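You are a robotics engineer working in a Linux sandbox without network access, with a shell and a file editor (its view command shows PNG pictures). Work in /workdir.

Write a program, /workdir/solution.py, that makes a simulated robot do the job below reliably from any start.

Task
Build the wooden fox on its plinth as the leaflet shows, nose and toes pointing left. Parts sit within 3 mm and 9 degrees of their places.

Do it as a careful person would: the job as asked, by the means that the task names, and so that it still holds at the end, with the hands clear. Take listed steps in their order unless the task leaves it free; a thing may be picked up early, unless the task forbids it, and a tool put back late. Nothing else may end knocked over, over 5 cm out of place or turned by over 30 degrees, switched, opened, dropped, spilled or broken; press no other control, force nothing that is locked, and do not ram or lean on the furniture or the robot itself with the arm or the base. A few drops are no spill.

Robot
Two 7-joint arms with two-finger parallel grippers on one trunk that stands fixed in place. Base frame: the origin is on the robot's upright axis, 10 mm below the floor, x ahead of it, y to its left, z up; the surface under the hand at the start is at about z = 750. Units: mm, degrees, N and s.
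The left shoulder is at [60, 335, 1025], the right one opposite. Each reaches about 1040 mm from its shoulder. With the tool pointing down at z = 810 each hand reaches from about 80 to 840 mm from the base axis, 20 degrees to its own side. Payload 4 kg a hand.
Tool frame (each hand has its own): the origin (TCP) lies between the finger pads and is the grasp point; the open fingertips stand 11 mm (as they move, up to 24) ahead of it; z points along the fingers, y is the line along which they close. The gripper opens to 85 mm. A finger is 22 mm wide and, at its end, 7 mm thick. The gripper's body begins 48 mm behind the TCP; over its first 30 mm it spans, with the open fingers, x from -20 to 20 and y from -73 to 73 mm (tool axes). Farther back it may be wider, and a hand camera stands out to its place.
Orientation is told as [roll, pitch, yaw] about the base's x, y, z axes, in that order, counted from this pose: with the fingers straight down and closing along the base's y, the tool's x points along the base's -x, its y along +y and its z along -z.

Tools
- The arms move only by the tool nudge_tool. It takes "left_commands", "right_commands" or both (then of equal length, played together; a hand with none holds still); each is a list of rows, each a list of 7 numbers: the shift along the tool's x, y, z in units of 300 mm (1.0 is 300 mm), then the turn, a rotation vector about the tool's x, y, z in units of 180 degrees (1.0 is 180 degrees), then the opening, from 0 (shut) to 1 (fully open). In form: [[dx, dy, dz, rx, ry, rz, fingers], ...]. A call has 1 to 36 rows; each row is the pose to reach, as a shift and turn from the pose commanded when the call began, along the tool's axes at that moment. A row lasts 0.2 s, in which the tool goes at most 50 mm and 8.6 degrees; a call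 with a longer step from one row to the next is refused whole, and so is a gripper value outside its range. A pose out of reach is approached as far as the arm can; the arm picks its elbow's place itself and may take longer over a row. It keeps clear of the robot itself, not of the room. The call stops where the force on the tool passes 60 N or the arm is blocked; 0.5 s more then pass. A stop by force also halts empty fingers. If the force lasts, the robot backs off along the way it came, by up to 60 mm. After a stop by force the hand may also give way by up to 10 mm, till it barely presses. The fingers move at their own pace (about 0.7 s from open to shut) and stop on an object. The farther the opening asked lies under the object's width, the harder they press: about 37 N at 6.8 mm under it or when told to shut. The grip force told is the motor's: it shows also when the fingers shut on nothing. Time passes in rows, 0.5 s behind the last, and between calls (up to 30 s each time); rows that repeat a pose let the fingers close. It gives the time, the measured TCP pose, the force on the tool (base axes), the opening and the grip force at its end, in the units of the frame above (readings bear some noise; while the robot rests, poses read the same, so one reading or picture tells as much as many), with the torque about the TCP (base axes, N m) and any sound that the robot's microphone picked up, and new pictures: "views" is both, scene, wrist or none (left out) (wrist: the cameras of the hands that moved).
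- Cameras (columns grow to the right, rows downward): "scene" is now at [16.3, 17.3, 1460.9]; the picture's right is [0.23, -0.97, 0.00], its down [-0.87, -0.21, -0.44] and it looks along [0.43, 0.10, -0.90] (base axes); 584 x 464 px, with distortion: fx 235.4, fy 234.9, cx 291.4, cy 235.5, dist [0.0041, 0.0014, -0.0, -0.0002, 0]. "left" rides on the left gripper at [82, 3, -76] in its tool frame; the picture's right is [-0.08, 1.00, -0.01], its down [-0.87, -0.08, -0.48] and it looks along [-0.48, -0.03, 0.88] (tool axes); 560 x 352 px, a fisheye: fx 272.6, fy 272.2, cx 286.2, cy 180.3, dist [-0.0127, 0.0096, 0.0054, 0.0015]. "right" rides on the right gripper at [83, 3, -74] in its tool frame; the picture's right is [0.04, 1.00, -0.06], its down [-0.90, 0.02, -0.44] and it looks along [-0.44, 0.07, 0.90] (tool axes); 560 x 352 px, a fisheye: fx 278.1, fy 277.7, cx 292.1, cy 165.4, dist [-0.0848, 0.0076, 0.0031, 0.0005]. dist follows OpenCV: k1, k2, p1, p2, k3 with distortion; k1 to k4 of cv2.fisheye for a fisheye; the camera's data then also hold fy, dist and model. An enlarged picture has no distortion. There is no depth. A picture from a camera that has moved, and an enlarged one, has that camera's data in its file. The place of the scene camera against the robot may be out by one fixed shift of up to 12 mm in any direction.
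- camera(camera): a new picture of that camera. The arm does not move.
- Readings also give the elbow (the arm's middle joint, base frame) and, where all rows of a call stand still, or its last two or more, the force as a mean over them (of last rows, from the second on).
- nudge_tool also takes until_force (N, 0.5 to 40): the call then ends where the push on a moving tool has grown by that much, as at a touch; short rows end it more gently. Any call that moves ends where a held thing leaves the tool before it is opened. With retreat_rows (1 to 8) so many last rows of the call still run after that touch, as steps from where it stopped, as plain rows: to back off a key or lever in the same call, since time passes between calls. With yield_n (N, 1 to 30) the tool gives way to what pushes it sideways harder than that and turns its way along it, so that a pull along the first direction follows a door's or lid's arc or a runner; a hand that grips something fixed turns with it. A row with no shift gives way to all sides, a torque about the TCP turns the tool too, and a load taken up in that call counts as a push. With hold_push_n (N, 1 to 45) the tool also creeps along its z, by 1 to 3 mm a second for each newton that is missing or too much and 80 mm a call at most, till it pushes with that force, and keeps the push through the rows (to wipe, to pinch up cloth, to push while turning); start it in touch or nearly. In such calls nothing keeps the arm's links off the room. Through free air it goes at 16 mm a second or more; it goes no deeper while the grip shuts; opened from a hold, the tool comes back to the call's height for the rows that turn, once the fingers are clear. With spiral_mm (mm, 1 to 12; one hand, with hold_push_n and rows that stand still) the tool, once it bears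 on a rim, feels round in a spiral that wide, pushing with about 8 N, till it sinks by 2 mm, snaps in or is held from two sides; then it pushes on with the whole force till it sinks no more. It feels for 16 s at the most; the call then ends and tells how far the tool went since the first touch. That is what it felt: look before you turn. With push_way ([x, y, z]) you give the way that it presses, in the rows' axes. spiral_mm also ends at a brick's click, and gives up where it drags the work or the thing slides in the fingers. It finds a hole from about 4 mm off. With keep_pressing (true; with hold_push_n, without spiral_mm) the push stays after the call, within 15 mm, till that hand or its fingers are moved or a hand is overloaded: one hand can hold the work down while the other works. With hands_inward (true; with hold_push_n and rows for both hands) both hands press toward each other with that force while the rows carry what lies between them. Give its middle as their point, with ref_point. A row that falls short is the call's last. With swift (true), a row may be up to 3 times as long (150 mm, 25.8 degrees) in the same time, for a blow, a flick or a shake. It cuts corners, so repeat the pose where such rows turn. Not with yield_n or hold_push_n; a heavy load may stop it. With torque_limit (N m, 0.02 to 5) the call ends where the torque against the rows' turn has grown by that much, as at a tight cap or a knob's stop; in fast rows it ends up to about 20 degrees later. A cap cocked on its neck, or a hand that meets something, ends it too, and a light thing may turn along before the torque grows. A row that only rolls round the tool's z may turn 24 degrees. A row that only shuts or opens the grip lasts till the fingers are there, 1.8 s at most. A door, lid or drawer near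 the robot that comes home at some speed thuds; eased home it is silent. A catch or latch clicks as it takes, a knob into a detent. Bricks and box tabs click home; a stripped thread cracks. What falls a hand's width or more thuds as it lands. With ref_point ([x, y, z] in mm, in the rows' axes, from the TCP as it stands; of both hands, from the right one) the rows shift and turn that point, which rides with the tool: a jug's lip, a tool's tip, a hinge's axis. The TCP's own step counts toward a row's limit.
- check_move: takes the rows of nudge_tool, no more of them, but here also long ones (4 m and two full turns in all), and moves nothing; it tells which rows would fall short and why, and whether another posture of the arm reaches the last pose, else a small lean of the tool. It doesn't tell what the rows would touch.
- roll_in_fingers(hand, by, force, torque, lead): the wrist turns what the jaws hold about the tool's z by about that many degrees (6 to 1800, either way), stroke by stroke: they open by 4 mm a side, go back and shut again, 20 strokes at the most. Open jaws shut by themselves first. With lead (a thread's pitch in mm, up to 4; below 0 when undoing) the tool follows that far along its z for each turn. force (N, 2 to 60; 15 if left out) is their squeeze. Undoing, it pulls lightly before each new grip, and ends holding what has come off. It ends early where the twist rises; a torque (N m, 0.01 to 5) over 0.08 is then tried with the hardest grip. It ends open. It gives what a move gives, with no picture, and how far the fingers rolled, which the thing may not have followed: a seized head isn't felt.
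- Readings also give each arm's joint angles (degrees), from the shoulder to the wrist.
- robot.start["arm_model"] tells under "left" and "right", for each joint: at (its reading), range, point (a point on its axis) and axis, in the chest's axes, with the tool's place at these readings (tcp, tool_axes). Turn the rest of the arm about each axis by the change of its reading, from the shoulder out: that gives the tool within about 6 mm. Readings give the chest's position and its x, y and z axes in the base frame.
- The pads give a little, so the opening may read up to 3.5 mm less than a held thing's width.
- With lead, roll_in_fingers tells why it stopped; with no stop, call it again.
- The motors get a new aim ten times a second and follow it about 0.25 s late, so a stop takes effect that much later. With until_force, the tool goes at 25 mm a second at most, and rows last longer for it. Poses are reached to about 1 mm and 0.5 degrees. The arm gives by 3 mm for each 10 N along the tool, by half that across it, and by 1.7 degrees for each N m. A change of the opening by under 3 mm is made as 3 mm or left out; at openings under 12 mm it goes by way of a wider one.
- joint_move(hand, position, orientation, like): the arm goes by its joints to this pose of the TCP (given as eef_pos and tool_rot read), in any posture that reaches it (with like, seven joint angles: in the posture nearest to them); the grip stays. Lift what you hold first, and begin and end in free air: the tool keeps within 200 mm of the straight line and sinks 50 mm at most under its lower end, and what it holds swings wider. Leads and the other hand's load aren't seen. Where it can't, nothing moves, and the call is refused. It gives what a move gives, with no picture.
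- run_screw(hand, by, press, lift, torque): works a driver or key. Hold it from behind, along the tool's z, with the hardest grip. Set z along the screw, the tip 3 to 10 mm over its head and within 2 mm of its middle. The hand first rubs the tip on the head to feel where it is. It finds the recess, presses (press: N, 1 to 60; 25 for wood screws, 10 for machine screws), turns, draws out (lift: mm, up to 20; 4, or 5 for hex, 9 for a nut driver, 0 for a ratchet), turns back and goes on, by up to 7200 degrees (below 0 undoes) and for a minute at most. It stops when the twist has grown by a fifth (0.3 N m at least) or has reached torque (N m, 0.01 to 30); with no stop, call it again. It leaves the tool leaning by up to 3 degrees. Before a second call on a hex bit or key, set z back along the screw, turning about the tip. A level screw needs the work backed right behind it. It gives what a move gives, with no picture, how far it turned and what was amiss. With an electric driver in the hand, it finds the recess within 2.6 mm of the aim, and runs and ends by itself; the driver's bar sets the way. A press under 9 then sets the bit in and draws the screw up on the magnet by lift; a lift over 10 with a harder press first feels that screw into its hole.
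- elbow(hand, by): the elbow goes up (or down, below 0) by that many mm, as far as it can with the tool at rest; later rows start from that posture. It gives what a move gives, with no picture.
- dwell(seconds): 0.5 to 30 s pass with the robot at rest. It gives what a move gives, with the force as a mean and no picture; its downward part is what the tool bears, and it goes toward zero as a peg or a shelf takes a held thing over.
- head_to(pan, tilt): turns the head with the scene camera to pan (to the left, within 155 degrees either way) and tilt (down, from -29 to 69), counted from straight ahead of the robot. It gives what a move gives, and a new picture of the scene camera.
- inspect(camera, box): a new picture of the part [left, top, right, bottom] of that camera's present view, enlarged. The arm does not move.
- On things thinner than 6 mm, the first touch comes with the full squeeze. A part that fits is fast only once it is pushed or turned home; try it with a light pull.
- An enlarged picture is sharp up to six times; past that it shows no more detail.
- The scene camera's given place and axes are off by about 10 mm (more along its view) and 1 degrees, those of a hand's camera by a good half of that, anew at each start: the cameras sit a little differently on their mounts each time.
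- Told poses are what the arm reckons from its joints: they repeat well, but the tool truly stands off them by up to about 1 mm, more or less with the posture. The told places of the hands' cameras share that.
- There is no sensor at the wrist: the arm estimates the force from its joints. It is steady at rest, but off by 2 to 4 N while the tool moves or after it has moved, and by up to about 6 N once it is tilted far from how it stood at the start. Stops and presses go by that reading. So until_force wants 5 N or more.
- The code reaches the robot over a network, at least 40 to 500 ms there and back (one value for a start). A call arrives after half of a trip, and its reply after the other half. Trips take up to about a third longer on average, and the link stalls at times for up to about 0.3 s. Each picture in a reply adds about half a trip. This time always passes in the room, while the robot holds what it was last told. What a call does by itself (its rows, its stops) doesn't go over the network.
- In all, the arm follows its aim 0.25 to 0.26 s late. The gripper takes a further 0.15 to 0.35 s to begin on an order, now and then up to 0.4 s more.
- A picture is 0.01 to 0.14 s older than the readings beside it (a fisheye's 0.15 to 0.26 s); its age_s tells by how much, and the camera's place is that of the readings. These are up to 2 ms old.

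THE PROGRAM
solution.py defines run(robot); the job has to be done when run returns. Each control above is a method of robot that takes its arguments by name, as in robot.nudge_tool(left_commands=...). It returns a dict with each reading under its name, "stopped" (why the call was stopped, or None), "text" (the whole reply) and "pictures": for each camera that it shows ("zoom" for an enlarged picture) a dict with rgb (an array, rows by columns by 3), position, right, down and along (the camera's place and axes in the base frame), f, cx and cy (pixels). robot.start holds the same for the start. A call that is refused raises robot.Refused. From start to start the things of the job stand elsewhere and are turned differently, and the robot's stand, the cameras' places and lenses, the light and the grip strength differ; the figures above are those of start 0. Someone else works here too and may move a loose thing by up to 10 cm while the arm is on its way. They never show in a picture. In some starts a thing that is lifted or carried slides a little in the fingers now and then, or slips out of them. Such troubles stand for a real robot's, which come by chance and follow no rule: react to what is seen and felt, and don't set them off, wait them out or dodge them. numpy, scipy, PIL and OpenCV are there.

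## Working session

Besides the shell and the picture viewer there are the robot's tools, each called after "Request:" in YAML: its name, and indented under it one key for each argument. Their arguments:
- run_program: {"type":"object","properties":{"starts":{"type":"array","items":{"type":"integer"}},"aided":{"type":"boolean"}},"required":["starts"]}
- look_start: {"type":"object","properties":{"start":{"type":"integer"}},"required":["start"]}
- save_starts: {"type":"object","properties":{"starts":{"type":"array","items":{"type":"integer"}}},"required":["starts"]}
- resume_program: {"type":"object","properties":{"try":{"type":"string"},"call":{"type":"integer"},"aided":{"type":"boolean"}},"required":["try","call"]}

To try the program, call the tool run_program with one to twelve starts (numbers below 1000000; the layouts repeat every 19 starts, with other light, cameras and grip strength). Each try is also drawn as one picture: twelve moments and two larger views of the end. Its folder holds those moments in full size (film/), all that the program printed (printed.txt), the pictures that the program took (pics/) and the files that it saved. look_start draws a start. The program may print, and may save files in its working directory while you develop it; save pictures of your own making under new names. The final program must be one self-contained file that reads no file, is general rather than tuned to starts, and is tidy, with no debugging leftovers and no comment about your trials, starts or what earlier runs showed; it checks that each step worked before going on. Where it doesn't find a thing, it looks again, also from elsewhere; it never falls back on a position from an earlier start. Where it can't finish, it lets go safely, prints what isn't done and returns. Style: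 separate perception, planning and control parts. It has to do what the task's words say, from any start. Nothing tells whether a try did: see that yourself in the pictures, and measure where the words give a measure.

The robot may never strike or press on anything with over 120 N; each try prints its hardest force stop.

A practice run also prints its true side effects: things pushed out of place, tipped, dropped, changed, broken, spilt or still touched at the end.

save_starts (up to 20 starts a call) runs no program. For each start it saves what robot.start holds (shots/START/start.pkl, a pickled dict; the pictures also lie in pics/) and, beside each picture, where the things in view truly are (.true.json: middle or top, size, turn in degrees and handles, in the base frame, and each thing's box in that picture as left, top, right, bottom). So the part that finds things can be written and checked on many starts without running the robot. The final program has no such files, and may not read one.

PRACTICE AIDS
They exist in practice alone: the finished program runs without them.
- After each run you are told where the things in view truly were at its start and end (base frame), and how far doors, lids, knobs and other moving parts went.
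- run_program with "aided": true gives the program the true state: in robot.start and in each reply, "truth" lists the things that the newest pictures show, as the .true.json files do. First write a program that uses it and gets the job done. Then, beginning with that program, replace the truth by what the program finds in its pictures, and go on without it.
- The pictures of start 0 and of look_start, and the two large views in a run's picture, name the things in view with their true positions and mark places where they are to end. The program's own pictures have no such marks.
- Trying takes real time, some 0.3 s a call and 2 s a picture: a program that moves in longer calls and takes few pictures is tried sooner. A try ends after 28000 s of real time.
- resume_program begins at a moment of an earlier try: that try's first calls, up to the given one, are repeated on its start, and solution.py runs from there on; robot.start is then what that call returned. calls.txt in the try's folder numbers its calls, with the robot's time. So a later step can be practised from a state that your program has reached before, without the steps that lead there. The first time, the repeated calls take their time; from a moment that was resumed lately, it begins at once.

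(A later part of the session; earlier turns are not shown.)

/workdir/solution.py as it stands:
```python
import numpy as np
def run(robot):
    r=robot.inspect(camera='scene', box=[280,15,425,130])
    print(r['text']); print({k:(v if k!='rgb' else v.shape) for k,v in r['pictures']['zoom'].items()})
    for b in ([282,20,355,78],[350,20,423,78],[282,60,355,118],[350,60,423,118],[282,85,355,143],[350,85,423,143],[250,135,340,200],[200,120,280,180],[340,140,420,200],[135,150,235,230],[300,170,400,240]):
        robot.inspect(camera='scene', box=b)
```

```bash
cd /workdir; ls -R runs/003_start1 | head -80; cat runs/003_start1/printed.txt; cat runs/003_start1/calls.txt
```

```text
runs/003_start1:
calls.txt
film
film.png
pics
printed.txt
solution.py

runs/003_start1/film:
00_0s.png
01_0s.png
02_0s.png
03_0s.png
04_0s.png
05_0s.png
06_2s.png
07_2s.png
08_2s.png
09_2s.png
10_2s.png
11_2s.png

runs/003_start1/pics:
000_left.json
000_left.png
000_right.json
000_right.png
000_scene.json
000_scene.png
001_zoom.json
001_zoom.png
002_zoom.json
002_zoom.png
003_zoom.json
003_zoom.png
004_zoom.json
004_zoom.png
005_zoom.json
005_zoom.png
006_zoom.json
006_zoom.png
007_zoom.json
007_zoom.png
008_zoom.json
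008_zoom.png
009_zoom.json
009_zoom.png
010_zoom.json
010_zoom.png
011_zoom.json
011_zoom.png
012_zoom.json
012_zoom.png
3.98 times; it has an f, cx and cy of its own
{'position': array([  23.2,   14.6, 1466.2]), 'right': array([ 0.181 , -0.9835,  0.    ]), 'down': array([-0.8497, -0.1564, -0.5035]), 'along': array([ 0.4952,  0.0911, -0.864 ]), 'f': 1201.0, 'cx': 25.4, 'cy': 865.7, 'age_s': 0.044, 'rgb': (462, 584, 3)}
1 0.1 s inspect
2 0.3 s inspect
3 0.5 s inspect
4 0.7 s inspect
5 0.9 s inspect
6 1.1 s inspect
7 1.3 s inspect
8 1.5 s inspect
9 1.7 s inspect
10 1.9 s inspect
11 2.1 s inspect
12 2.3 s inspect
```

View /workdir/runs/003_start1/film.png

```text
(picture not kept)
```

```bash
cd /workdir; mkdir -p tmp tools; cat > tools/mont.py <<'E'
import sys, cv2, numpy as np
def mont(ims, cols, out, scale=1.0, labels=None):
    ims=[cv2.imread(i) if isinstance(i,str) else i for i in ims]
    ims=[cv2.resize(i,None,fx=scale,fy=scale,interpolation=cv2.INTER_AREA if scale<1 else cv2.INTER_CUBIC) for i in ims]
    h=max(i.shape[0] for i in ims); w=max(i.shape[1] for i in ims)
    rows=(len(ims)+cols-1)//cols
    M=np.zeros((rows*h,cols*w,3),np.uint8)
    for k,i in enumerate(ims):
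        i=i.copy()
        if labels: cv2.putText(i,str(labels[k]),(3,14),cv2.FONT_HERSHEY_SIMPLEX,0.45,(0,255,255),1)
        M[(k//cols)*h:(k//cols)*h+i.shape[0],(k%cols)*w:(k%cols)*w+i.shape[1]]=i
    cv2.imwrite(out,M)
if __name__=='__main__':
    out=sys.argv[1]; cols=int(sys.argv[2]); sc=float(sys.argv[3]); fs=sys.argv[4:]
    mont(fs,cols,out,sc,[f.split('/')[-1][:-4] for f in fs])
E
P=runs/003_start1/pics; python3 tools/mont.py tmp/a.png 2 1.3 $P/00[2-5]_zoom.png;  python3 tools/mont.py tmp/b.png 3 1 $P/001_zoom.png $P/00[89]_zoom.png $P/01?_zoom.png
```

```text
(no output)
```

View /workdir/tmp/a.png

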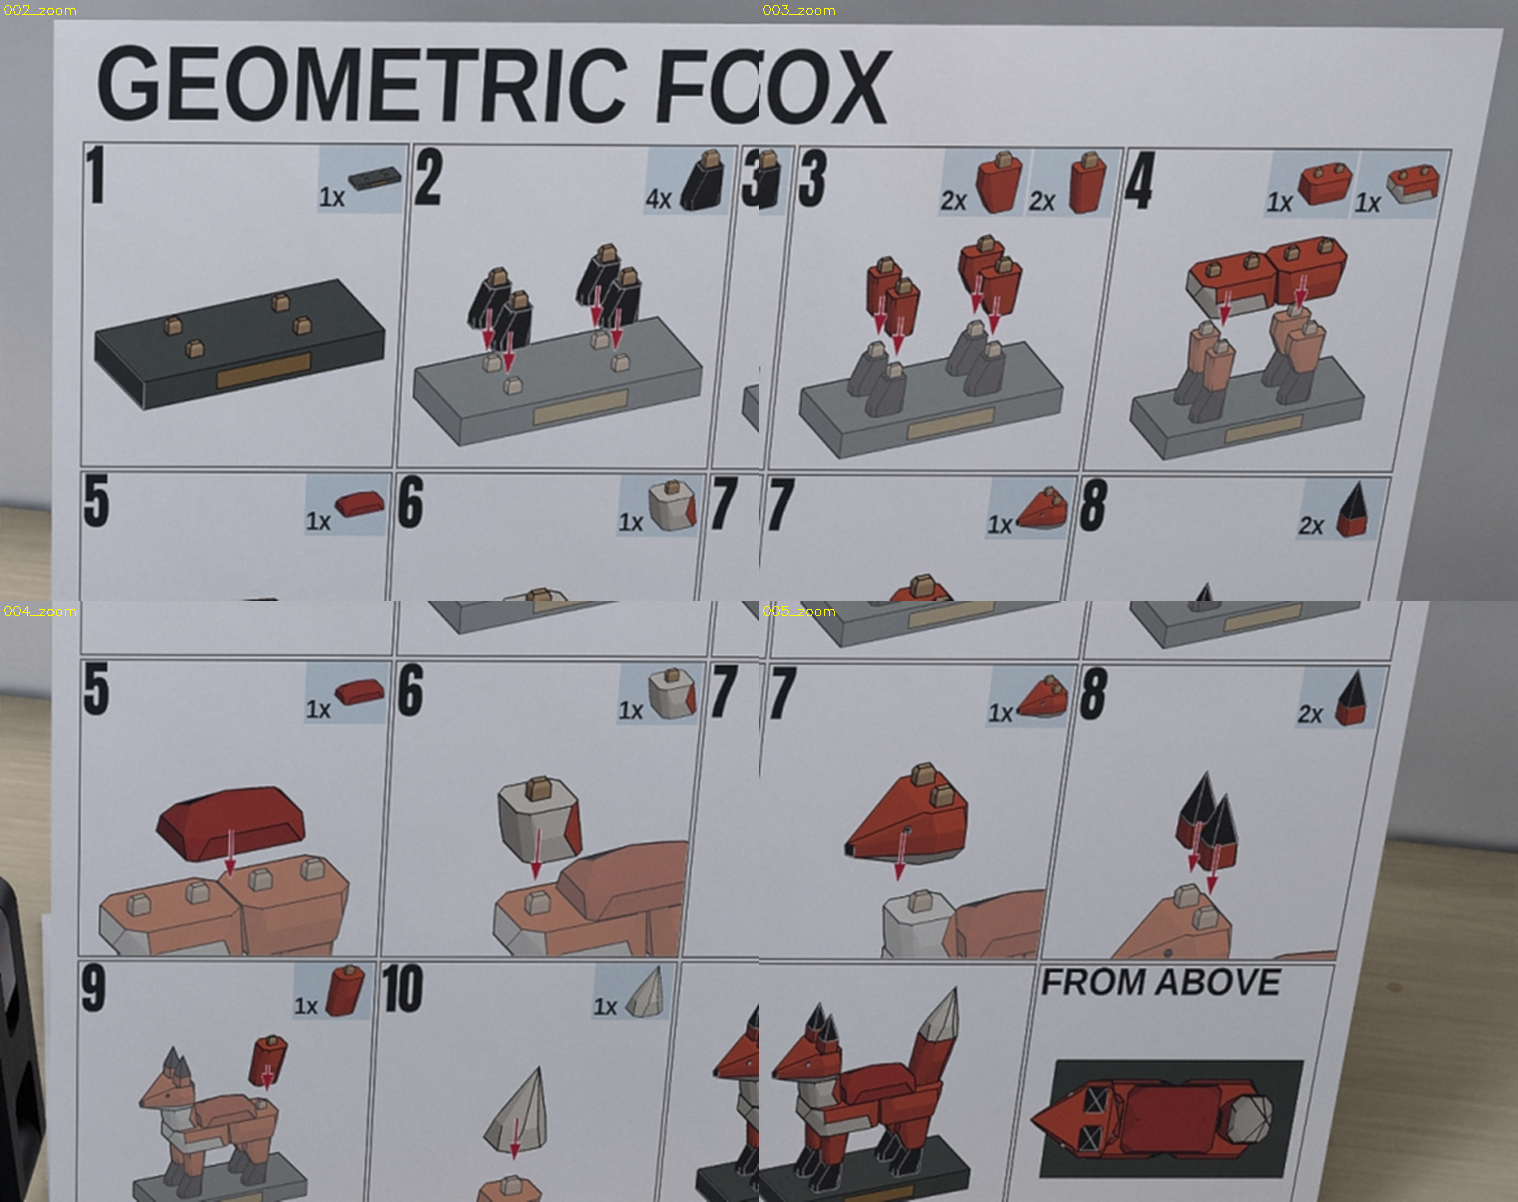

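View /workdir/tmp/b.png

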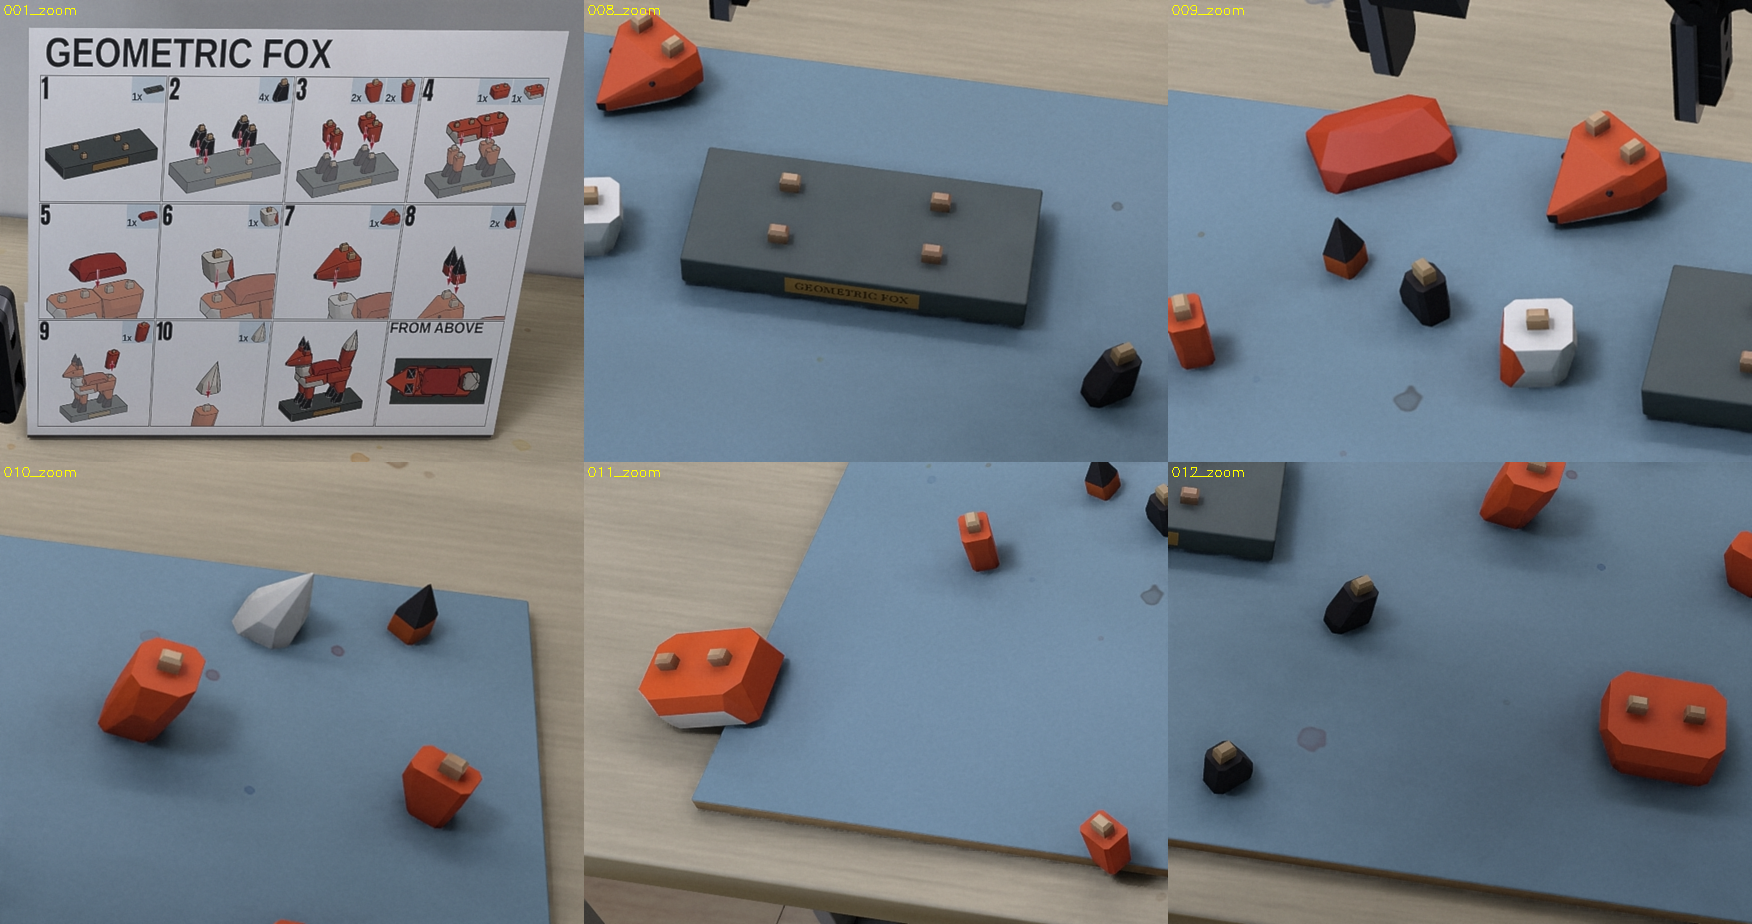

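```bash
cd /workdir; python3 - <<'E'
import sys; sys.path.insert(0,'tools')
from mont import mont
import pickle, cv2
ims=[]
for s in range(19):
    d=pickle.load(open(f'shots/{s}/start.pkl','rb'))
    print(s,d['left_eef_pos'],d['right_eef_pos'],d['head pan, tilt'],d['chest position'],[(c,p['rgb'].shape[:2],p['f'],p['model']) for c,p in d['pictures'].items()])
    ims.append(d['pictures']['scene']['rgb'][:330,70:550,::-1])
mont(ims,4,'tmp/a.png',1.0,list(range(19)))
E
```

```text
0 [525.0, 139.9, 1004.9] [466.9, -278.5, 1079.0] [13.5, 63.7] [0.0, -0.2, 1024.7] [('scene', (464, 584), 235.4, 'radial'), ('right', (352, 560), 278.1, 'fisheye'), ('left', (352, 560), 272.6, 'fisheye')]
1 [514.5, 173.5, 1036.7] [479.0, -257.3, 1048.1] [10.4, 59.8] [-0.0, 0.1, 1024.7] [('scene', (464, 584), 301.6, 'radial'), ('right', (352, 560), 280.6, 'fisheye'), ('left', (352, 560), 272.6, 'fisheye')]
2 [433.6, 152.5, 1052.2] [475.3, -263.6, 1017.5] [-2.4, 48.4] [0.1, -0.1, 1024.8] [('scene', (464, 584), 279.8, 'radial'), ('right', (352, 560), 301.7, 'fisheye'), ('left', (352, 560), 283.1, 'fisheye')]
3 [442.0, 316.0, 1082.7] [441.6, -128.6, 1052.9] [1.9, 56.9] [-0.1, -0.1, 1024.8] [('scene', (464, 584), 252.3, 'radial'), ('right', (352, 560), 284.5, 'fisheye'), ('left', (352, 560), 270.6, 'fisheye')]
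4 [504.9, 201.9, 1028.3] [508.2, -192.5, 1018.1] [1.9, 61.0] [-0.1, -0.0, 1025.0] [('scene', (464, 584), 286.9, 'radial'), ('right', (352, 560), 261.9, 'fisheye'), ('left', (352, 560), 283.4, 'fisheye')]
5 [452.8, 77.6, 1045.9] [527.4, -359.7, 1030.8] [1.6, 62.8] [-0.2, -0.2, 1024.9] [('scene', (464, 584), 329.4, 'radial'), ('right', (352, 560), 267.3, 'fisheye'), ('left', (352, 560), 266.4, 'fisheye')]
6 [534.7, 98.0, 1010.0] [447.6, -308.8, 1088.9] [-3.8, 58.0] [-0.1, 0.0, 1024.9] [('scene', (464, 584), 284.8, 'radial'), ('right', (352, 560), 272.6, 'fisheye'), ('left', (352, 560), 286.5, 'fisheye')]
7 [374.8, 35.3, 1050.8] [446.2, -310.6, 1042.5] [1.5, 58.6] [-0.0, 0.1, 1024.7] [('scene', (464, 584), 231.3, 'radial'), ('right', (352, 560), 276.9, 'fisheye'), ('left', (352, 560), 286.4, 'fisheye')]
8 [525.7, 139.1, 1004.1] [429.5, -164.2, 1088.1] [18.5, 46.4] [-0.1, 0.2, 1024.6] [('scene', (464, 584), 247.5, 'radial'), ('right', (352, 560), 269.9, 'fisheye'), ('left', (352, 560), 258.5, 'fisheye')]
9 [437.5, 141.4, 1090.3] [414.2, -199.7, 1097.2] [4.3, 55.8] [-0.1, -0.0, 1024.7] [('scene', (464, 584), 320.3, 'radial'), ('right', (352, 560), 266.3, 'fisheye'), ('left', (352, 560), 280.8, 'fisheye')]
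10 [543.1, 23.0, 1059.8] [479.4, -559.4, 1046.8] [-12.8, 55.7] [-0.1, 0.1, 1024.9] [('scene', (464, 584), 262.8, 'radial'), ('right', (352, 560), 269.8, 'fisheye'), ('left', (352, 560), 294.0, 'fisheye')]
11 [445.2, 114.0, 1080.7] [448.8, -306.8, 1031.4] [5.9, 58.2] [-0.1, -0.2, 1024.9] [('scene', (464, 584), 291.9, 'radial'), ('right', (352, 560), 277.4, 'fisheye'), ('left', (352, 560), 277.8, 'fisheye')]
12 [488.6, 239.6, 1073.7] [511.8, -182.2, 1029.0] [4.7, 47.1] [0.0, -0.1, 1024.8] [('scene', (464, 584), 291.1, 'radial'), ('right', (352, 560), 257.9, 'fisheye'), ('left', (352, 560), 293.3, 'fisheye')]
13 [449.2, 98.4, 1096.7] [504.9, -279.4, 1000.8] [7.0, 52.9] [0.1, 0.1, 1024.7] [('scene', (464, 584), 238.7, 'radial'), ('right', (352, 560), 278.9, 'fisheye'), ('left', (352, 560), 270.2, 'fisheye')]
14 [520.3, 155.5, 1000.5] [500.4, -212.5, 1021.4] [6.0, 52.6] [0.1, -0.1, 1024.8] [('scene', (464, 584), 282.9, 'radial'), ('right', (352, 560), 270.8, 'fisheye'), ('left', (352, 560), 295.0, 'fisheye')]
15 [493.0, 228.4, 987.6] [444.8, -117.0, 1067.1] [10.3, 50.4] [0.0, 0.1, 1024.7] [('scene', (464, 584), 268.0, 'radial'), ('right', (352, 560), 284.1, 'fisheye'), ('left', (352, 560), 274.1, 'fisheye')]
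16 [486.3, 244.2, 992.9] [447.4, -106.6, 1068.2] [18.8, 61.5] [0.0, -0.0, 1024.7] [('scene', (464, 584), 249.9, 'radial'), ('right', (352, 560), 277.2, 'fisheye'), ('left', (352, 560), 278.7, 'fisheye')]
17 [466.8, 278.4, 1067.7] [446.2, -111.0, 1061.8] [11.9, 68.6] [-0.1, -0.0, 1024.9] [('scene', (464, 584), 282.7, 'radial'), ('right', (352, 560), 266.2, 'fisheye'), ('left', (352, 560), 271.6, 'fisheye')]
18 [453.4, 77.5, 1024.1] [535.9, -325.7, 1002.8] [-5.4, 63.9] [-0.1, 0.1, 1024.8] [('scene', (464, 584), 312.9, 'radial'), ('right', (352, 560), 274.2, 'fisheye'), ('left', (352, 560), 262.9, 'fisheye')]
```

View /workdir/tmp/a.png

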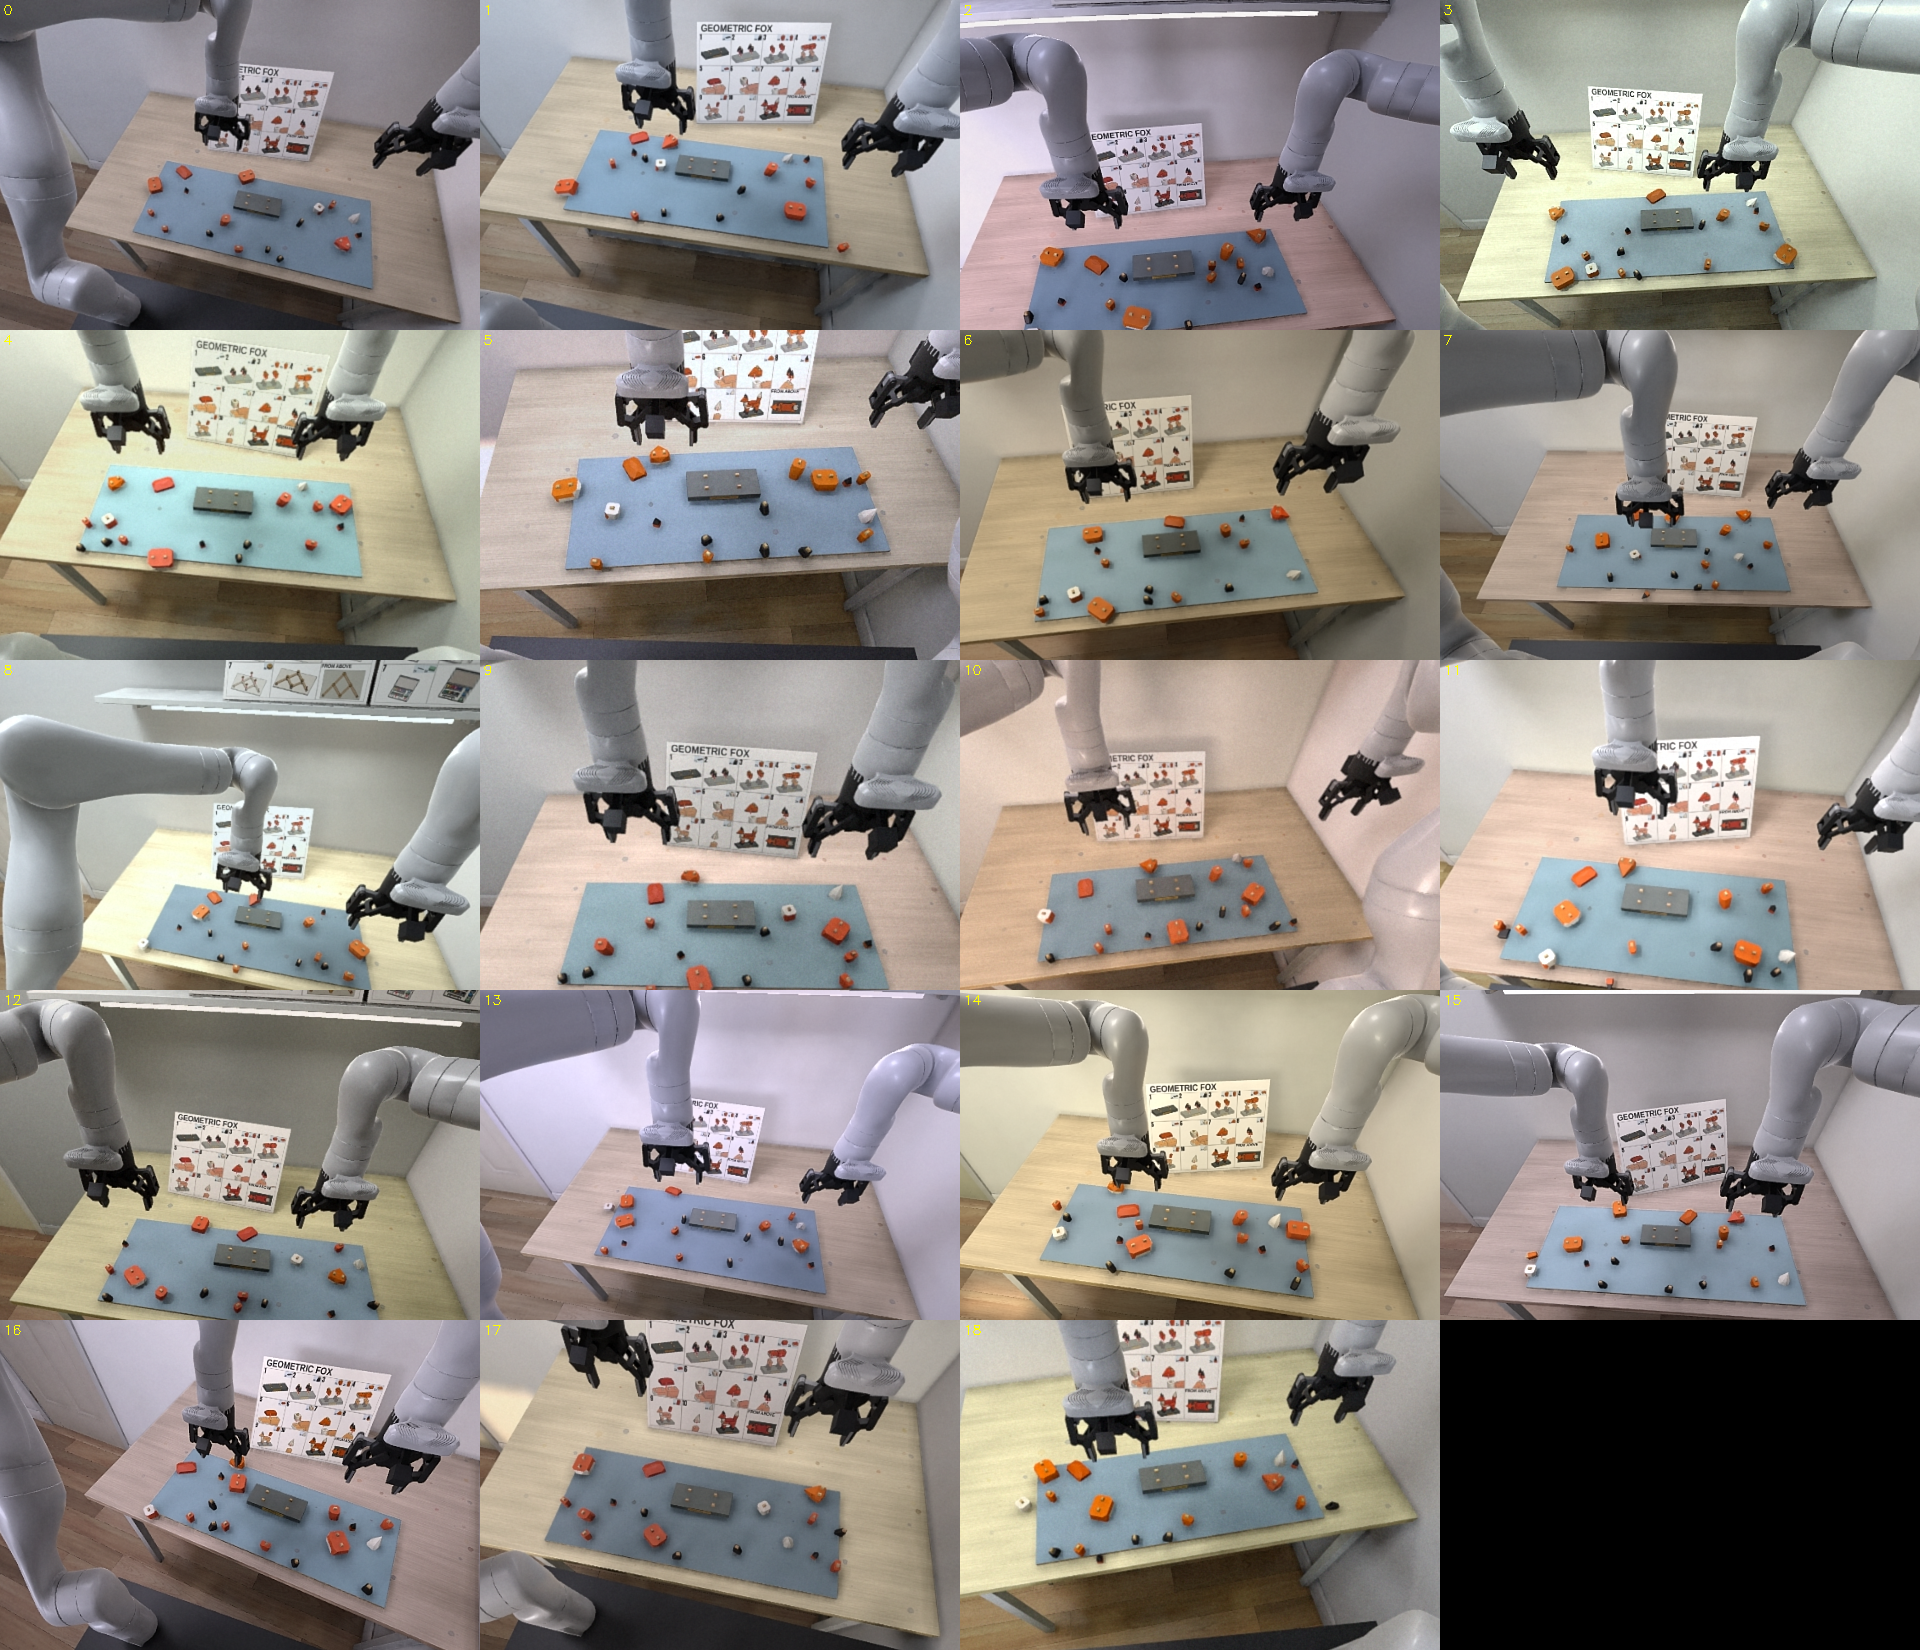

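Request:
save_starts:
  starts: [19,20,26,30,38,49,1000,100007]

```text
shots/19: start.pkl, pics/000_scene.true.json, pics/000_right.true.json, pics/000_left.true.json
shots/20: start.pkl, pics/000_scene.true.json, pics/000_right.true.json, pics/000_left.true.json
shots/26: start.pkl, pics/000_scene.true.json, pics/000_right.true.json, pics/000_left.true.json
shots/30: start.pkl, pics/000_scene.true.json, pics/000_right.true.json, pics/000_left.true.json
shots/38: start.pkl, pics/000_scene.true.json, pics/000_right.true.json, pics/000_left.true.json
shots/49: start.pkl, pics/000_scene.true.json, pics/000_right.true.json, pics/000_left.true.json
shots/1000: start.pkl, pics/000_scene.true.json, pics/000_right.true.json, pics/000_left.true.json
shots/100007: start.pkl, pics/000_scene.true.json, pics/000_right.true.json, pics/000_left.true.json
```

```bash
cd /workdir; python3 - <<'E'
import json,pickle
def T(s):
    seen={}
    for c in ['scene','left','right']:
        for t in json.load(open(f'/workdir/shots/{s}/pics/000_{c}.true.json'))['things']:
            seen[(t['name'],tuple(t['centre']))]=t
    return list(seen.values())
for s in [0,19,38,11,30,49,7,26,1000,12]:
    d=pickle.load(open(f'shots/{s}/start.pkl','rb'))
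    print(s,d['left_eef_pos'],d['pictures']['scene']['position'],[(t['centre'],t['size'],t['yaw'],t['tilt']) for t in T(s)[1:9:7]])
import numpy as np
for s in range(19):
    d=pickle.load(open(f'shots/{s}/start.pkl','rb'))
    o=[]
    for h in ['left','right']:
        p=d['pictures'][h]; o+= [np.round((p['position']-d[h+'_eef_pos'])*[-1,1,-1]),np.round(p['along']*[-1,1,-1],2)]
    print(s,*o,d['pictures']['scene']['position'])
E
python3 -c "
import pkgutil; print([m.name for m in pkgutil.iter_modules() if 'site-packages' in str(m.module_finder)])"; lscpu | head -20
```

```text
0 [525.0, 139.9, 1004.9] [  16.3   17.3 1460.9] [([355.0, 143.0, 773.0], [24.0, 15.0, 30.0], 83.0, 0), ([507.0, 398.0, 773.0], [65.0, 50.0, 30.0], -150.0, 0)]
19 [438.0, 140.4, 1086.9] [  25.    -3.2 1466.7] [([355.0, 143.0, 773.0], [24.0, 15.0, 30.0], 83.0, 0), ([507.0, 398.0, 773.0], [65.0, 50.0, 30.0], -150.0, 0)]
38 [452.4, 78.1, 1041.9] [2.8700e+01 1.1000e+00 1.4703e+03] [([355.0, 143.0, 773.0], [24.0, 15.0, 30.0], 83.0, 0), ([507.0, 398.0, 773.0], [65.0, 50.0, 30.0], -150.0, 0)]
11 [445.2, 114.0, 1080.7] [  26.6    8.6 1468.5] [([292.0, 483.0, 746.0], [27.0, 17.0, 33.0], 180.0, 90), ([362.0, 319.0, 764.0], [73.0, 56.0, 33.0], 51.0, 0)]
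30 [442.9, 124.4, 1057.0] [  25.5   13.9 1468.2] [([292.0, 483.0, 746.0], [27.0, 17.0, 33.0], 180.0, 90), ([362.0, 319.0, 764.0], [73.0, 56.0, 33.0], 51.0, 0)]
49 [532.6, 105.4, 1026.7] [  18.2   14.3 1461.9] [([292.0, 483.0, 746.0], [27.0, 17.0, 33.0], 180.0, 90), ([362.0, 319.0, 764.0], [73.0, 56.0, 33.0], 51.0, 0)]
7 [374.8, 35.3, 1050.8] [  26.3    2.1 1467.9] [([364.0, 192.0, 769.0], [25.0, 15.0, 31.0], 7.0, 0), ([632.0, -14.0, 769.0], [67.0, 51.0, 31.0], -24.0, 0)]
26 [532.2, 111.3, 1022.1] [  27.1    0.  1468.5] [([364.0, 192.0, 769.0], [25.0, 15.0, 31.0], 7.0, 0), ([632.0, -14.0, 769.0], [67.0, 51.0, 31.0], -24.0, 0)]
1000 [488.6, 240.2, 1016.6] [3.8500e+01 7.0000e-01 1.4813e+03] [([471.0, 82.0, 755.0], [25.0, 15.0, 31.0], -45.0, 0), ([503.0, 291.0, 755.0], [68.0, 52.0, 31.0], 45.0, 0)]
12 [488.6, 239.6, 1073.7] [  41.7    8.  1486.2] [([471.0, 82.0, 755.0], [25.0, 15.0, 31.0], -45.0, 0), ([503.0, 291.0, 755.0], [68.0, 52.0, 31.0], 45.0, 0)]
0 [ 81.   4. -76.] [-0.48 -0.02  0.88] [ 83.   4. -72.] [-0.44  0.07  0.89] [  16.3   17.3 1460.9]
1 [ 81.   4. -73.] [-0.38  0.    0.92] [ 84.  -3. -78.] [-0.44  0.03  0.9 ] [  23.2   14.6 1466.2]
2 [ 77.   6. -73.] [-0.43 -0.01  0.9 ] [ 82.   2. -75.] [-0.5   0.06  0.87] [  40.4   -4.  1483.9]
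3 [ 82.   4. -78.] [-0.47 -0.01  0.88] [ 78.   5. -76.] [-0.4  -0.02  0.92] [  28.8    2.8 1470.3]
4 [ 81.  -0. -74.] [-0.47 -0.01  0.88] [ 77.   2. -76.] [-0.49 -0.06  0.87] [  22.5    2.6 1464.5]
5 [ 79.   0. -78.] [-0.49 -0.05  0.87] [ 84.  -5. -77.] [-0.5   0.06  0.86] [  19.7    2.1 1462.1]
6 [ 84.   4. -74.] [-0.44  0.02  0.9 ] [ 78.   2. -76.] [-0.49 -0.01  0.87] [  27.    -5.5 1468.7]
7 [ 82.   2. -78.] [-0.4   0.03  0.92] [ 82.   5. -76.] [-0.37  0.05  0.93] [  26.3    2.1 1467.9]
8 [ 78.  -3. -78.] [-0.4  -0.    0.91] [ 76.   0. -74.] [-0.43 -0.03  0.9 ] [  37.8   31.4 1487.2]
9 [ 77.  -3. -76.] [-0.5   0.    0.86] [ 76.  -2. -75.] [-0.43 -0.05  0.9 ] [  30.1    6.4 1472. ]
10 [ 78.   0. -73.] [-0.38 -0.02  0.92] [ 80.  -2. -77.] [-0.39 -0.05  0.92] [  28.5  -19.3 1472.2]
11 [ 74.   1. -72.] [-0.39 -0.02  0.92] [ 76.   7. -77.] [-0.5   0.02  0.87] [  26.6    8.6 1468.5]
12 [ 86.  -0. -76.] [-0.37  0.01  0.93] [ 87.  -4. -77.] [-0.38  0.05  0.92] [  41.7    8.  1486.2]
13 [ 77.   3. -76.] [-0.51  0.02  0.86] [ 75.   6. -72.] [-0.46  0.05  0.89] [  33.8   10.9 1476.5]
14 [ 78.   1. -77.] [-0.42 -0.07  0.91] [ 84.   4. -73.] [-0.47 -0.04  0.88] [  34.5    9.5 1477. ]
15 [ 82.   3. -74.] [-0.41  0.06  0.91] [ 77.   6. -77.] [-0.37  0.06  0.93] [  36.3   16.8 1480.4]
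16 [ 80.  -3. -76.] [-0.4   0.03  0.92] [ 78.   2. -75.] [-0.37 -0.01  0.93] [  17.7   25.2 1463.9]
17 [ 85.   5. -78.] [-0.37 -0.03  0.93] [ 76.   6. -75.] [-0.49 -0.03  0.87] [   8.6   13.6 1454.9]
18 [ 84.  -1. -78.] [-0.51 -0.01  0.86] [ 83.   2. -74.] [-0.38  0.04  0.92] [  17.7   -7.  1460.7]
['OpenGL', 'PIL', 'absl', 'etils', 'fsspec', 'glfw', 'importlib_resources', 'mujoco', 'numpy', 'scipy', 'typing_extensions', 'zipp']bash: lscpu: command not found
```

```bash
cd /workdir; mkdir -p exp; cat > exp/lib0.py <<'E'
import numpy as np, cv2, pickle, time
from scipy.spatial.transform import Rotation as Rot
R0=np.diag([-1.,1,-1])
def pose(R=np.eye(3),p=(0,0,0)):
    T=np.eye(4); T[:3,:3]=R; T[:3,3]=p; return T
def rz(a): return Rot.from_euler('z',a,degrees=True).as_matrix()
def ry(a): return Rot.from_euler('y',a,degrees=True).as_matrix()
def rx(a): return Rot.from_euler('x',a,degrees=True).as_matrix()
def tool(r,h): return pose(Rot.from_euler('xyz',r[h+'_tool_rot'],degrees=True).as_matrix()@R0,r[h+'_eef_pos'])
def campose(p): 
    R=np.array([p['right'],p['down'],p['along']]).T; u,_,v=np.linalg.svd(R); return pose(u@v,p['position'])
def fish(p,Xc):
    Xc=np.atleast_2d(Xc); r=np.hypot(Xc[:,0],Xc[:,1]); th=np.arctan2(r,Xc[:,2]); k=p['dist']
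    d=th*(1+k[0]*th**2+k[1]*th**4+k[2]*th**6+k[3]*th**8)/np.maximum(r,1e-9)
    return np.c_[p['f']*d*Xc[:,0]+p['cx'],p['fy']*d*Xc[:,1]+p['cy']]
class Bot:
    def __init__(s,robot):
        s.robot=robot; s.r=robot.start; s.log=[]
        s.cmd={h:tool(s.r,h) for h in('left','right')}; s.open={h:min(1,s.r[h+'_width']/85) for h in s.cmd}
        s.cam={h:(robot.start['pictures'][h] if h in robot.start['pictures'] else robot.camera(camera=h)['pictures'][h]) for h in s.cmd}
        s.X={h:np.linalg.inv(s.cmd[h])@campose(s.cam[h]) for h in s.cmd}
    def rows(s,h,Ts,step=45,ang=8,op=None):
        rows=[]; A=s.cmd[h]; inv=np.linalg.inv(A)
        for B in Ts:
            rv=Rot.from_matrix(A[:3,:3].T@B[:3,:3]).as_rotvec()
            n=int(max(1,np.ceil(np.linalg.norm(B[:3,3]-A[:3,3])/step),np.ceil(np.degrees(np.linalg.norm(rv))/ang)))
            for i in range(1,n+1):
                rows.append(pose(A[:3,:3]@Rot.from_rotvec(rv*i/n).as_matrix(),A[:3,3]+(B[:3,3]-A[:3,3])*i/n))
            A=B
        return rows
    def enc(s,h,Ts):
        inv=np.linalg.inv(s.cmd[h]); out=[]
        for T in Ts:
            D=inv@T; out.append([*map(float,D[:3,3]/300),*map(float,Rot.from_matrix(D[:3,:3]).as_rotvec()/np.pi),float(s.open[h])])
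        return out
    def move(s,h,Ts,step=45,ang=8,w=None,hold=0,**kw):
        if w is not None: s.open[h]=w/85
        if not isinstance(Ts,list): Ts=[Ts]
        P=s.rows(h,Ts,step,ang); P+=[P[-1]]*hold
        for i in range(0,len(P),20 if len(P)>36 else 36):
            c=P[i:i+(20 if len(P)>36 else 36)]
            s.r=s.robot.nudge_tool(**{h+'_commands':s.enc(h,c)},**kw); s.cmd[h]=c[-1]
            if s.r['stopped']: break
        s.rep(h,'move')
        return s.r
    def rep(s,h,tag):
        M=tool(s.r,h); C=s.cmd[h]
        print(tag,h,'t',s.r['time'],'pos',s.r[h+'_eef_pos'],'rot',s.r[h+'_tool_rot'],'err',np.round(M[:3,3]-C[:3,3],2),np.round(Rot.from_matrix(M[:3,:3]@C[:3,:3].T).as_rotvec(degrees=True),2),'F',s.r[h+'_ft_force'],'w',s.r[h+'_width'],s.r[h+'_gripper_force'],'q',s.r[h+'_joint angles'],'stop',s.r['stopped'])
    def sync(s,h): s.cmd[h]=tool(s.r,h)
    def jmove(s,h,T,**kw):
        try:
            s.r=s.robot.joint_move(hand=h,position=T[:3,3].tolist(),orientation=Rot.from_matrix(T[:3,:3]@R0).as_euler('xyz',degrees=True).tolist(),**kw)
        except s.robot.Refused as e:
            print('refused',e); return False
        s.cmd[h]=T; s.rep(h,'jmove'); return True
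    def zoom(s,h,P,rad,tag=None):
        T=tool(s.r,h); C=np.linalg.inv(T@s.X[h]); Xc=C[:3,:3]@P+C[:3,3]
        uv=fish(s.cam[h],Xc)[0]; hh=max(30,s.cam[h]['f']*rad/np.linalg.norm(Xc)); ww=hh*560/352
        box=[int(round(v)) for v in(max(0,uv[0]-ww),max(0,uv[1]-hh),min(560,uv[0]+ww),min(352,uv[1]+hh))]
        try: r=s.robot.inspect(camera=h,box=box)
        except s.robot.Refused as e:
            print('refused',e); return
        s.log.append(dict(tag=tag,hand=h,tool=T,tools={k:tool(s.r,k) for k in s.cmd},box=box,pic=r['pictures']['zoom'],truth=r.get('truth'),q=s.r[h+'_joint angles']))
        return r
    def snap(s,h,tag=None):
        r=s.robot.camera(camera=h)
        s.log.append(dict(tag=tag,hand=h,tool=tool(s.r,h) if h!='scene' else None,tools={k:tool(s.r,k) for k in s.cmd},pic=r['pictures'][h],truth=r.get('truth')))
        return r
    def lookpose(s,h,P,az,el,dist,off):
        """camera at azimuth az / elevation el from P; line of sight is off degrees from tool z toward the fingers"""
        R=rz(az+180)@ry(-((90-el)-off))@R0
        c=P+dist*np.array([np.cos(np.radians(az))*np.cos(np.radians(el)),np.sin(np.radians(az))*np.cos(np.radians(el)),np.sin(np.radians(el))])
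        return pose(R,c-R@s.X[h][:3,3])
    def save(s): pickle.dump(dict(log=s.log,X=s.X,cam=s.cam),open('log.pkl','wb'))
E
cat > exp/e1.py <<'E'
def run(robot):
    b=Bot(robot)
    print(robot.start['truth'] if not isinstance(robot.start['truth'],list) else len(robot.start['truth']))
    t0=time.time()
    b.move('right',pose(R0,[400,-400,1050]))
    P=np.array([580.,-80,755]); h='left'
    P=np.array([522.,147,760])
    T=b.lookpose(h,P,180,60,200,30)
    r=robot.check_move(left_commands=b.enc(h,[T])); print(r)
    r=robot.check_move(left_commands=b.enc(h,[pose(rz(-90)@R0,[500,100,900])])); print(r)
    r=robot.check_move(left_commands=b.enc(h,[pose(R0,[900,100,900])])); print(r)
    r=b.move(h,T); print(r['text']); print(list(r.keys()))
    print(time.time()-t0)
    r=b.zoom(h,P,30,'a'); print({k:v for k,v in r.items() if k!='pictures'}); print(time.time()-t0)
    r=b.snap(h); print({k:v for k,v in r.items() if k!='pictures'}); print(time.time()-t0)
    for az in (225,270,315,0,45,90):
        b.move(h,b.lookpose(h,P,az,60,200,30)); b.zoom(h,P,30,'a'); print(time.time()-t0)
    b.move(h,b.cmd[h],hold=3)
    b.move(h,b.cmd[h],hold=3)
    P=np.array([580.,-60,755])
    b.jmove(h,b.lookpose(h,P,180,60,220,30)); r=b.zoom(h,P,80,'pl'); print(r['truth'])
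    r=b.snap(h); print(r['truth'])
    r=b.snap('right'); print(r['truth'])
    r=robot.head_to(pan=0,tilt=20); print(r['text'])
    r=robot.head_to(pan=-60,tilt=30)
    r=robot.head_to(pan=60,tilt=30)
    b.save()
E
cat exp/lib0.py exp/e1.py > solution.py
```

```text
(no output)
```

Request:
run_program:
  starts: [6]
  aided: true

```text
start 6: the program ran to its end; ended at 36 s after 28 calls; force stops 0; side effects: none; picture: runs/005_start6/film.png
truly, at the start (base frame, mm): black paw middle [409.0, 319.0, 758.0], turned -69.0 degrees; black paw middle [426.0, 19.0, 758.0], turned -121.0 degrees; black paw middle [390.0, 21.0, 758.0], turned 78.0 degrees; black paw middle [416.0, -215.0, 758.0], turned 98.0 degrees; foreleg block middle [522.0, 147.0, 760.0], turned 75.0 degrees; foreleg block middle [371.0, 318.0, 760.0], turned -75.0 degrees; thigh block middle [568.0, -287.0, 760.0], turned -80.0 degrees; thigh block middle [391.0, -59.0, 760.0], turned 45.0 degrees; chest block middle [373.0, 154.0, 758.0], turned -128.0 degrees; haunch block middle [641.0, 196.0, 758.0], turned 97.0 degrees; back block middle [685.0, -76.0, 751.0], turned -105.0 degrees; neck block middle [422.0, 229.0, 758.0], turned -157.0 degrees; fox head middle [689.0, -438.0, 760.0], turned 71.0 degrees; fox ear middle [577.0, 177.0, 758.0], turned -22.0 degrees; fox ear middle [680.0, -305.0, 758.0], turned 163.0 degrees; tail block middle [620.0, -237.0, 766.0], turned 113.0 degrees
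truly, at the end (base frame, mm): black paw middle [409.0, 319.0, 758.0], turned -69.0 degrees; black paw middle [426.0, 19.0, 758.0], turned -121.0 degrees; black paw middle [390.0, 21.0, 758.0], turned 78.0 degrees; black paw middle [416.0, -215.0, 758.0], turned 98.0 degrees; foreleg block middle [522.0, 147.0, 760.0], turned 75.0 degrees; foreleg block middle [371.0, 318.0, 760.0], turned -75.0 degrees; thigh block middle [568.0, -287.0, 760.0], turned -80.0 degrees; thigh block middle [391.0, -59.0, 760.0], turned 45.0 degrees; chest block middle [373.0, 154.0, 758.0], turned -128.0 degrees; haunch block middle [641.0, 196.0, 758.0], turned 97.0 degrees; back block middle [685.0, -76.0, 751.0], turned -105.0 degrees; neck block middle [422.0, 229.0, 758.0], turned -157.0 degrees; fox head middle [689.0, -438.0, 760.0], turned 71.0 degrees; fox ear middle [577.0, 177.0, 758.0], turned -22.0 degrees; fox ear middle [680.0, -305.0, 758.0], turned 163.0 degrees; tail block middle [620.0, -237.0, 766.0], turned 113.0 degrees
, 'centre': [416.0, -215.0, 758.0], 'size': [26.0, 16.0, 32.0], 'yaw': 98.0, 'tilt': 0, 'foot_top_z': [742.0, 774.0]}, {'name': 'foreleg block', 'centre': [522.0, 147.0, 760.0], 'size': [22.0, 17.0, 36.0], 'yaw': 75.0, 'tilt': 0, 'foot_top_z': [742.0, 778.0]}, {'name': 'foreleg block', 'centre': [371.0, 318.0, 760.0], 'size': [22.0, 17.0, 36.0], 'yaw': -75.0, 'tilt': 0, 'foot_top_z': [742.0, 778.0]}, {'name': 'thigh block', 'centre': [568.0, -287.0, 760.0], 'size': [31.0, 17.0, 36.0], 'yaw': -80.0, 'tilt': 0, 'foot_top_z': [742.0, 778.0]}, {'name': 'thigh block', 'centre': [391.0, -59.0, 760.0], 'size': [31.0, 17.0, 36.0], 'yaw': 45.0, 'tilt': 0, 'foot_top_z': [742.0, 778.0]}, {'name': 'chest block', 'centre': [373.0, 154.0, 758.0], 'size': [70.0,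 54.0, 32.0], 'yaw': -128.0, 'tilt': 0, 'foot_top_z': [742.0, 774.0]}, {'name': 'haunch block', 'centre': [641.0, 196.0, 758.0], 'size': [63.0, 54.0, 32.0], 'yaw': 97.0, 'tilt': 0, 'foot_top_z': [742.0, 774.0]}, {'name': 'back block', 'centre': [685.0, -76.0, 751.0], 'size': [68.0, 46.0, 19.0], 'yaw': -105.0, 'tilt': 0, 'foot_top_z': [742.0, 761.0]}, {'name': 'neck block', 'centre': [422.0, 229.0, 758.0], 'size': [37.0, 36.0, 32.0], 'yaw': -157.0, 'tilt': 0, 'foot_top_z': [742.0, 774.0]}, {'name': 'fox head', 'centre': [689.0, -438.0, 760.0], 'size': [65.0, 52.0, 36.0], 'yaw': 71.0, 'tilt': 0, 'foot_top_z': [742.0, 778.0]}, {'name': 'fox ear', 'centre': [577.0, 177.0, 758.0], 'size': [16.0, 17.0, 32.0], 'yaw': -22.0, 'tilt': 0, 'foot_top_z': [742.0, 774.0]}, {'name': 'fox ear', 'centre': [680.0, -305.0, 758.0], 'size': [16.0, 17.0, 32.0], 'yaw': 163.0, 'tilt': 0, 'foot_top_z': [742.0, 774.0]}, {'name': 'tail block', 'centre': [620.0, -237.0, 766.0], 'size': [38.0, 34.0, 48.0], 'yaw': 113.0, 'tilt': 0, 'foot_top_z': [742.0, 790.0]}]
time: 31.8
left_eef_pos: [554.0, -64.0, 870.8]
left_tool_rot: [0.2, 0.2, 0.2]
left_ft_force: [1.2, 0.8, -0.1]
left_torque: [-0.23, 0.1, 0.03]
left_width: 85.3
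left_gripper_force: 0.0
left_joint angles: [24.9, 57.5, -36.3, 54.6, 31.0, 76.2, 125.1]
left_elbow: [383.0, 188.0, 1254.1]
right_eef_pos: [399.5, -400.2, 1049.6]
right_tool_rot: [0.0, -0.1, 0.0]
right_ft_force: [-0.1, 1.8, 0.3]
right_torque: [-0.29, 0.01, 0.02]
right_width: 85.3
right_gripper_force: 0.1
right_joint angles: [-71.6, 28.3, -88.6, 98.0, 28.6, 82.2, 158.9]
right_elbow: [110.2, -518.3, 1398.2]
chest position: [-0.1, 0.0, 1024.9]
chest axes: [[1.0, 0.0, 0.0], [0.0, 1.0, 0.0], [0.0, 0.0, 1.0]]
head pan, tilt: [0.0, 20.0]
```

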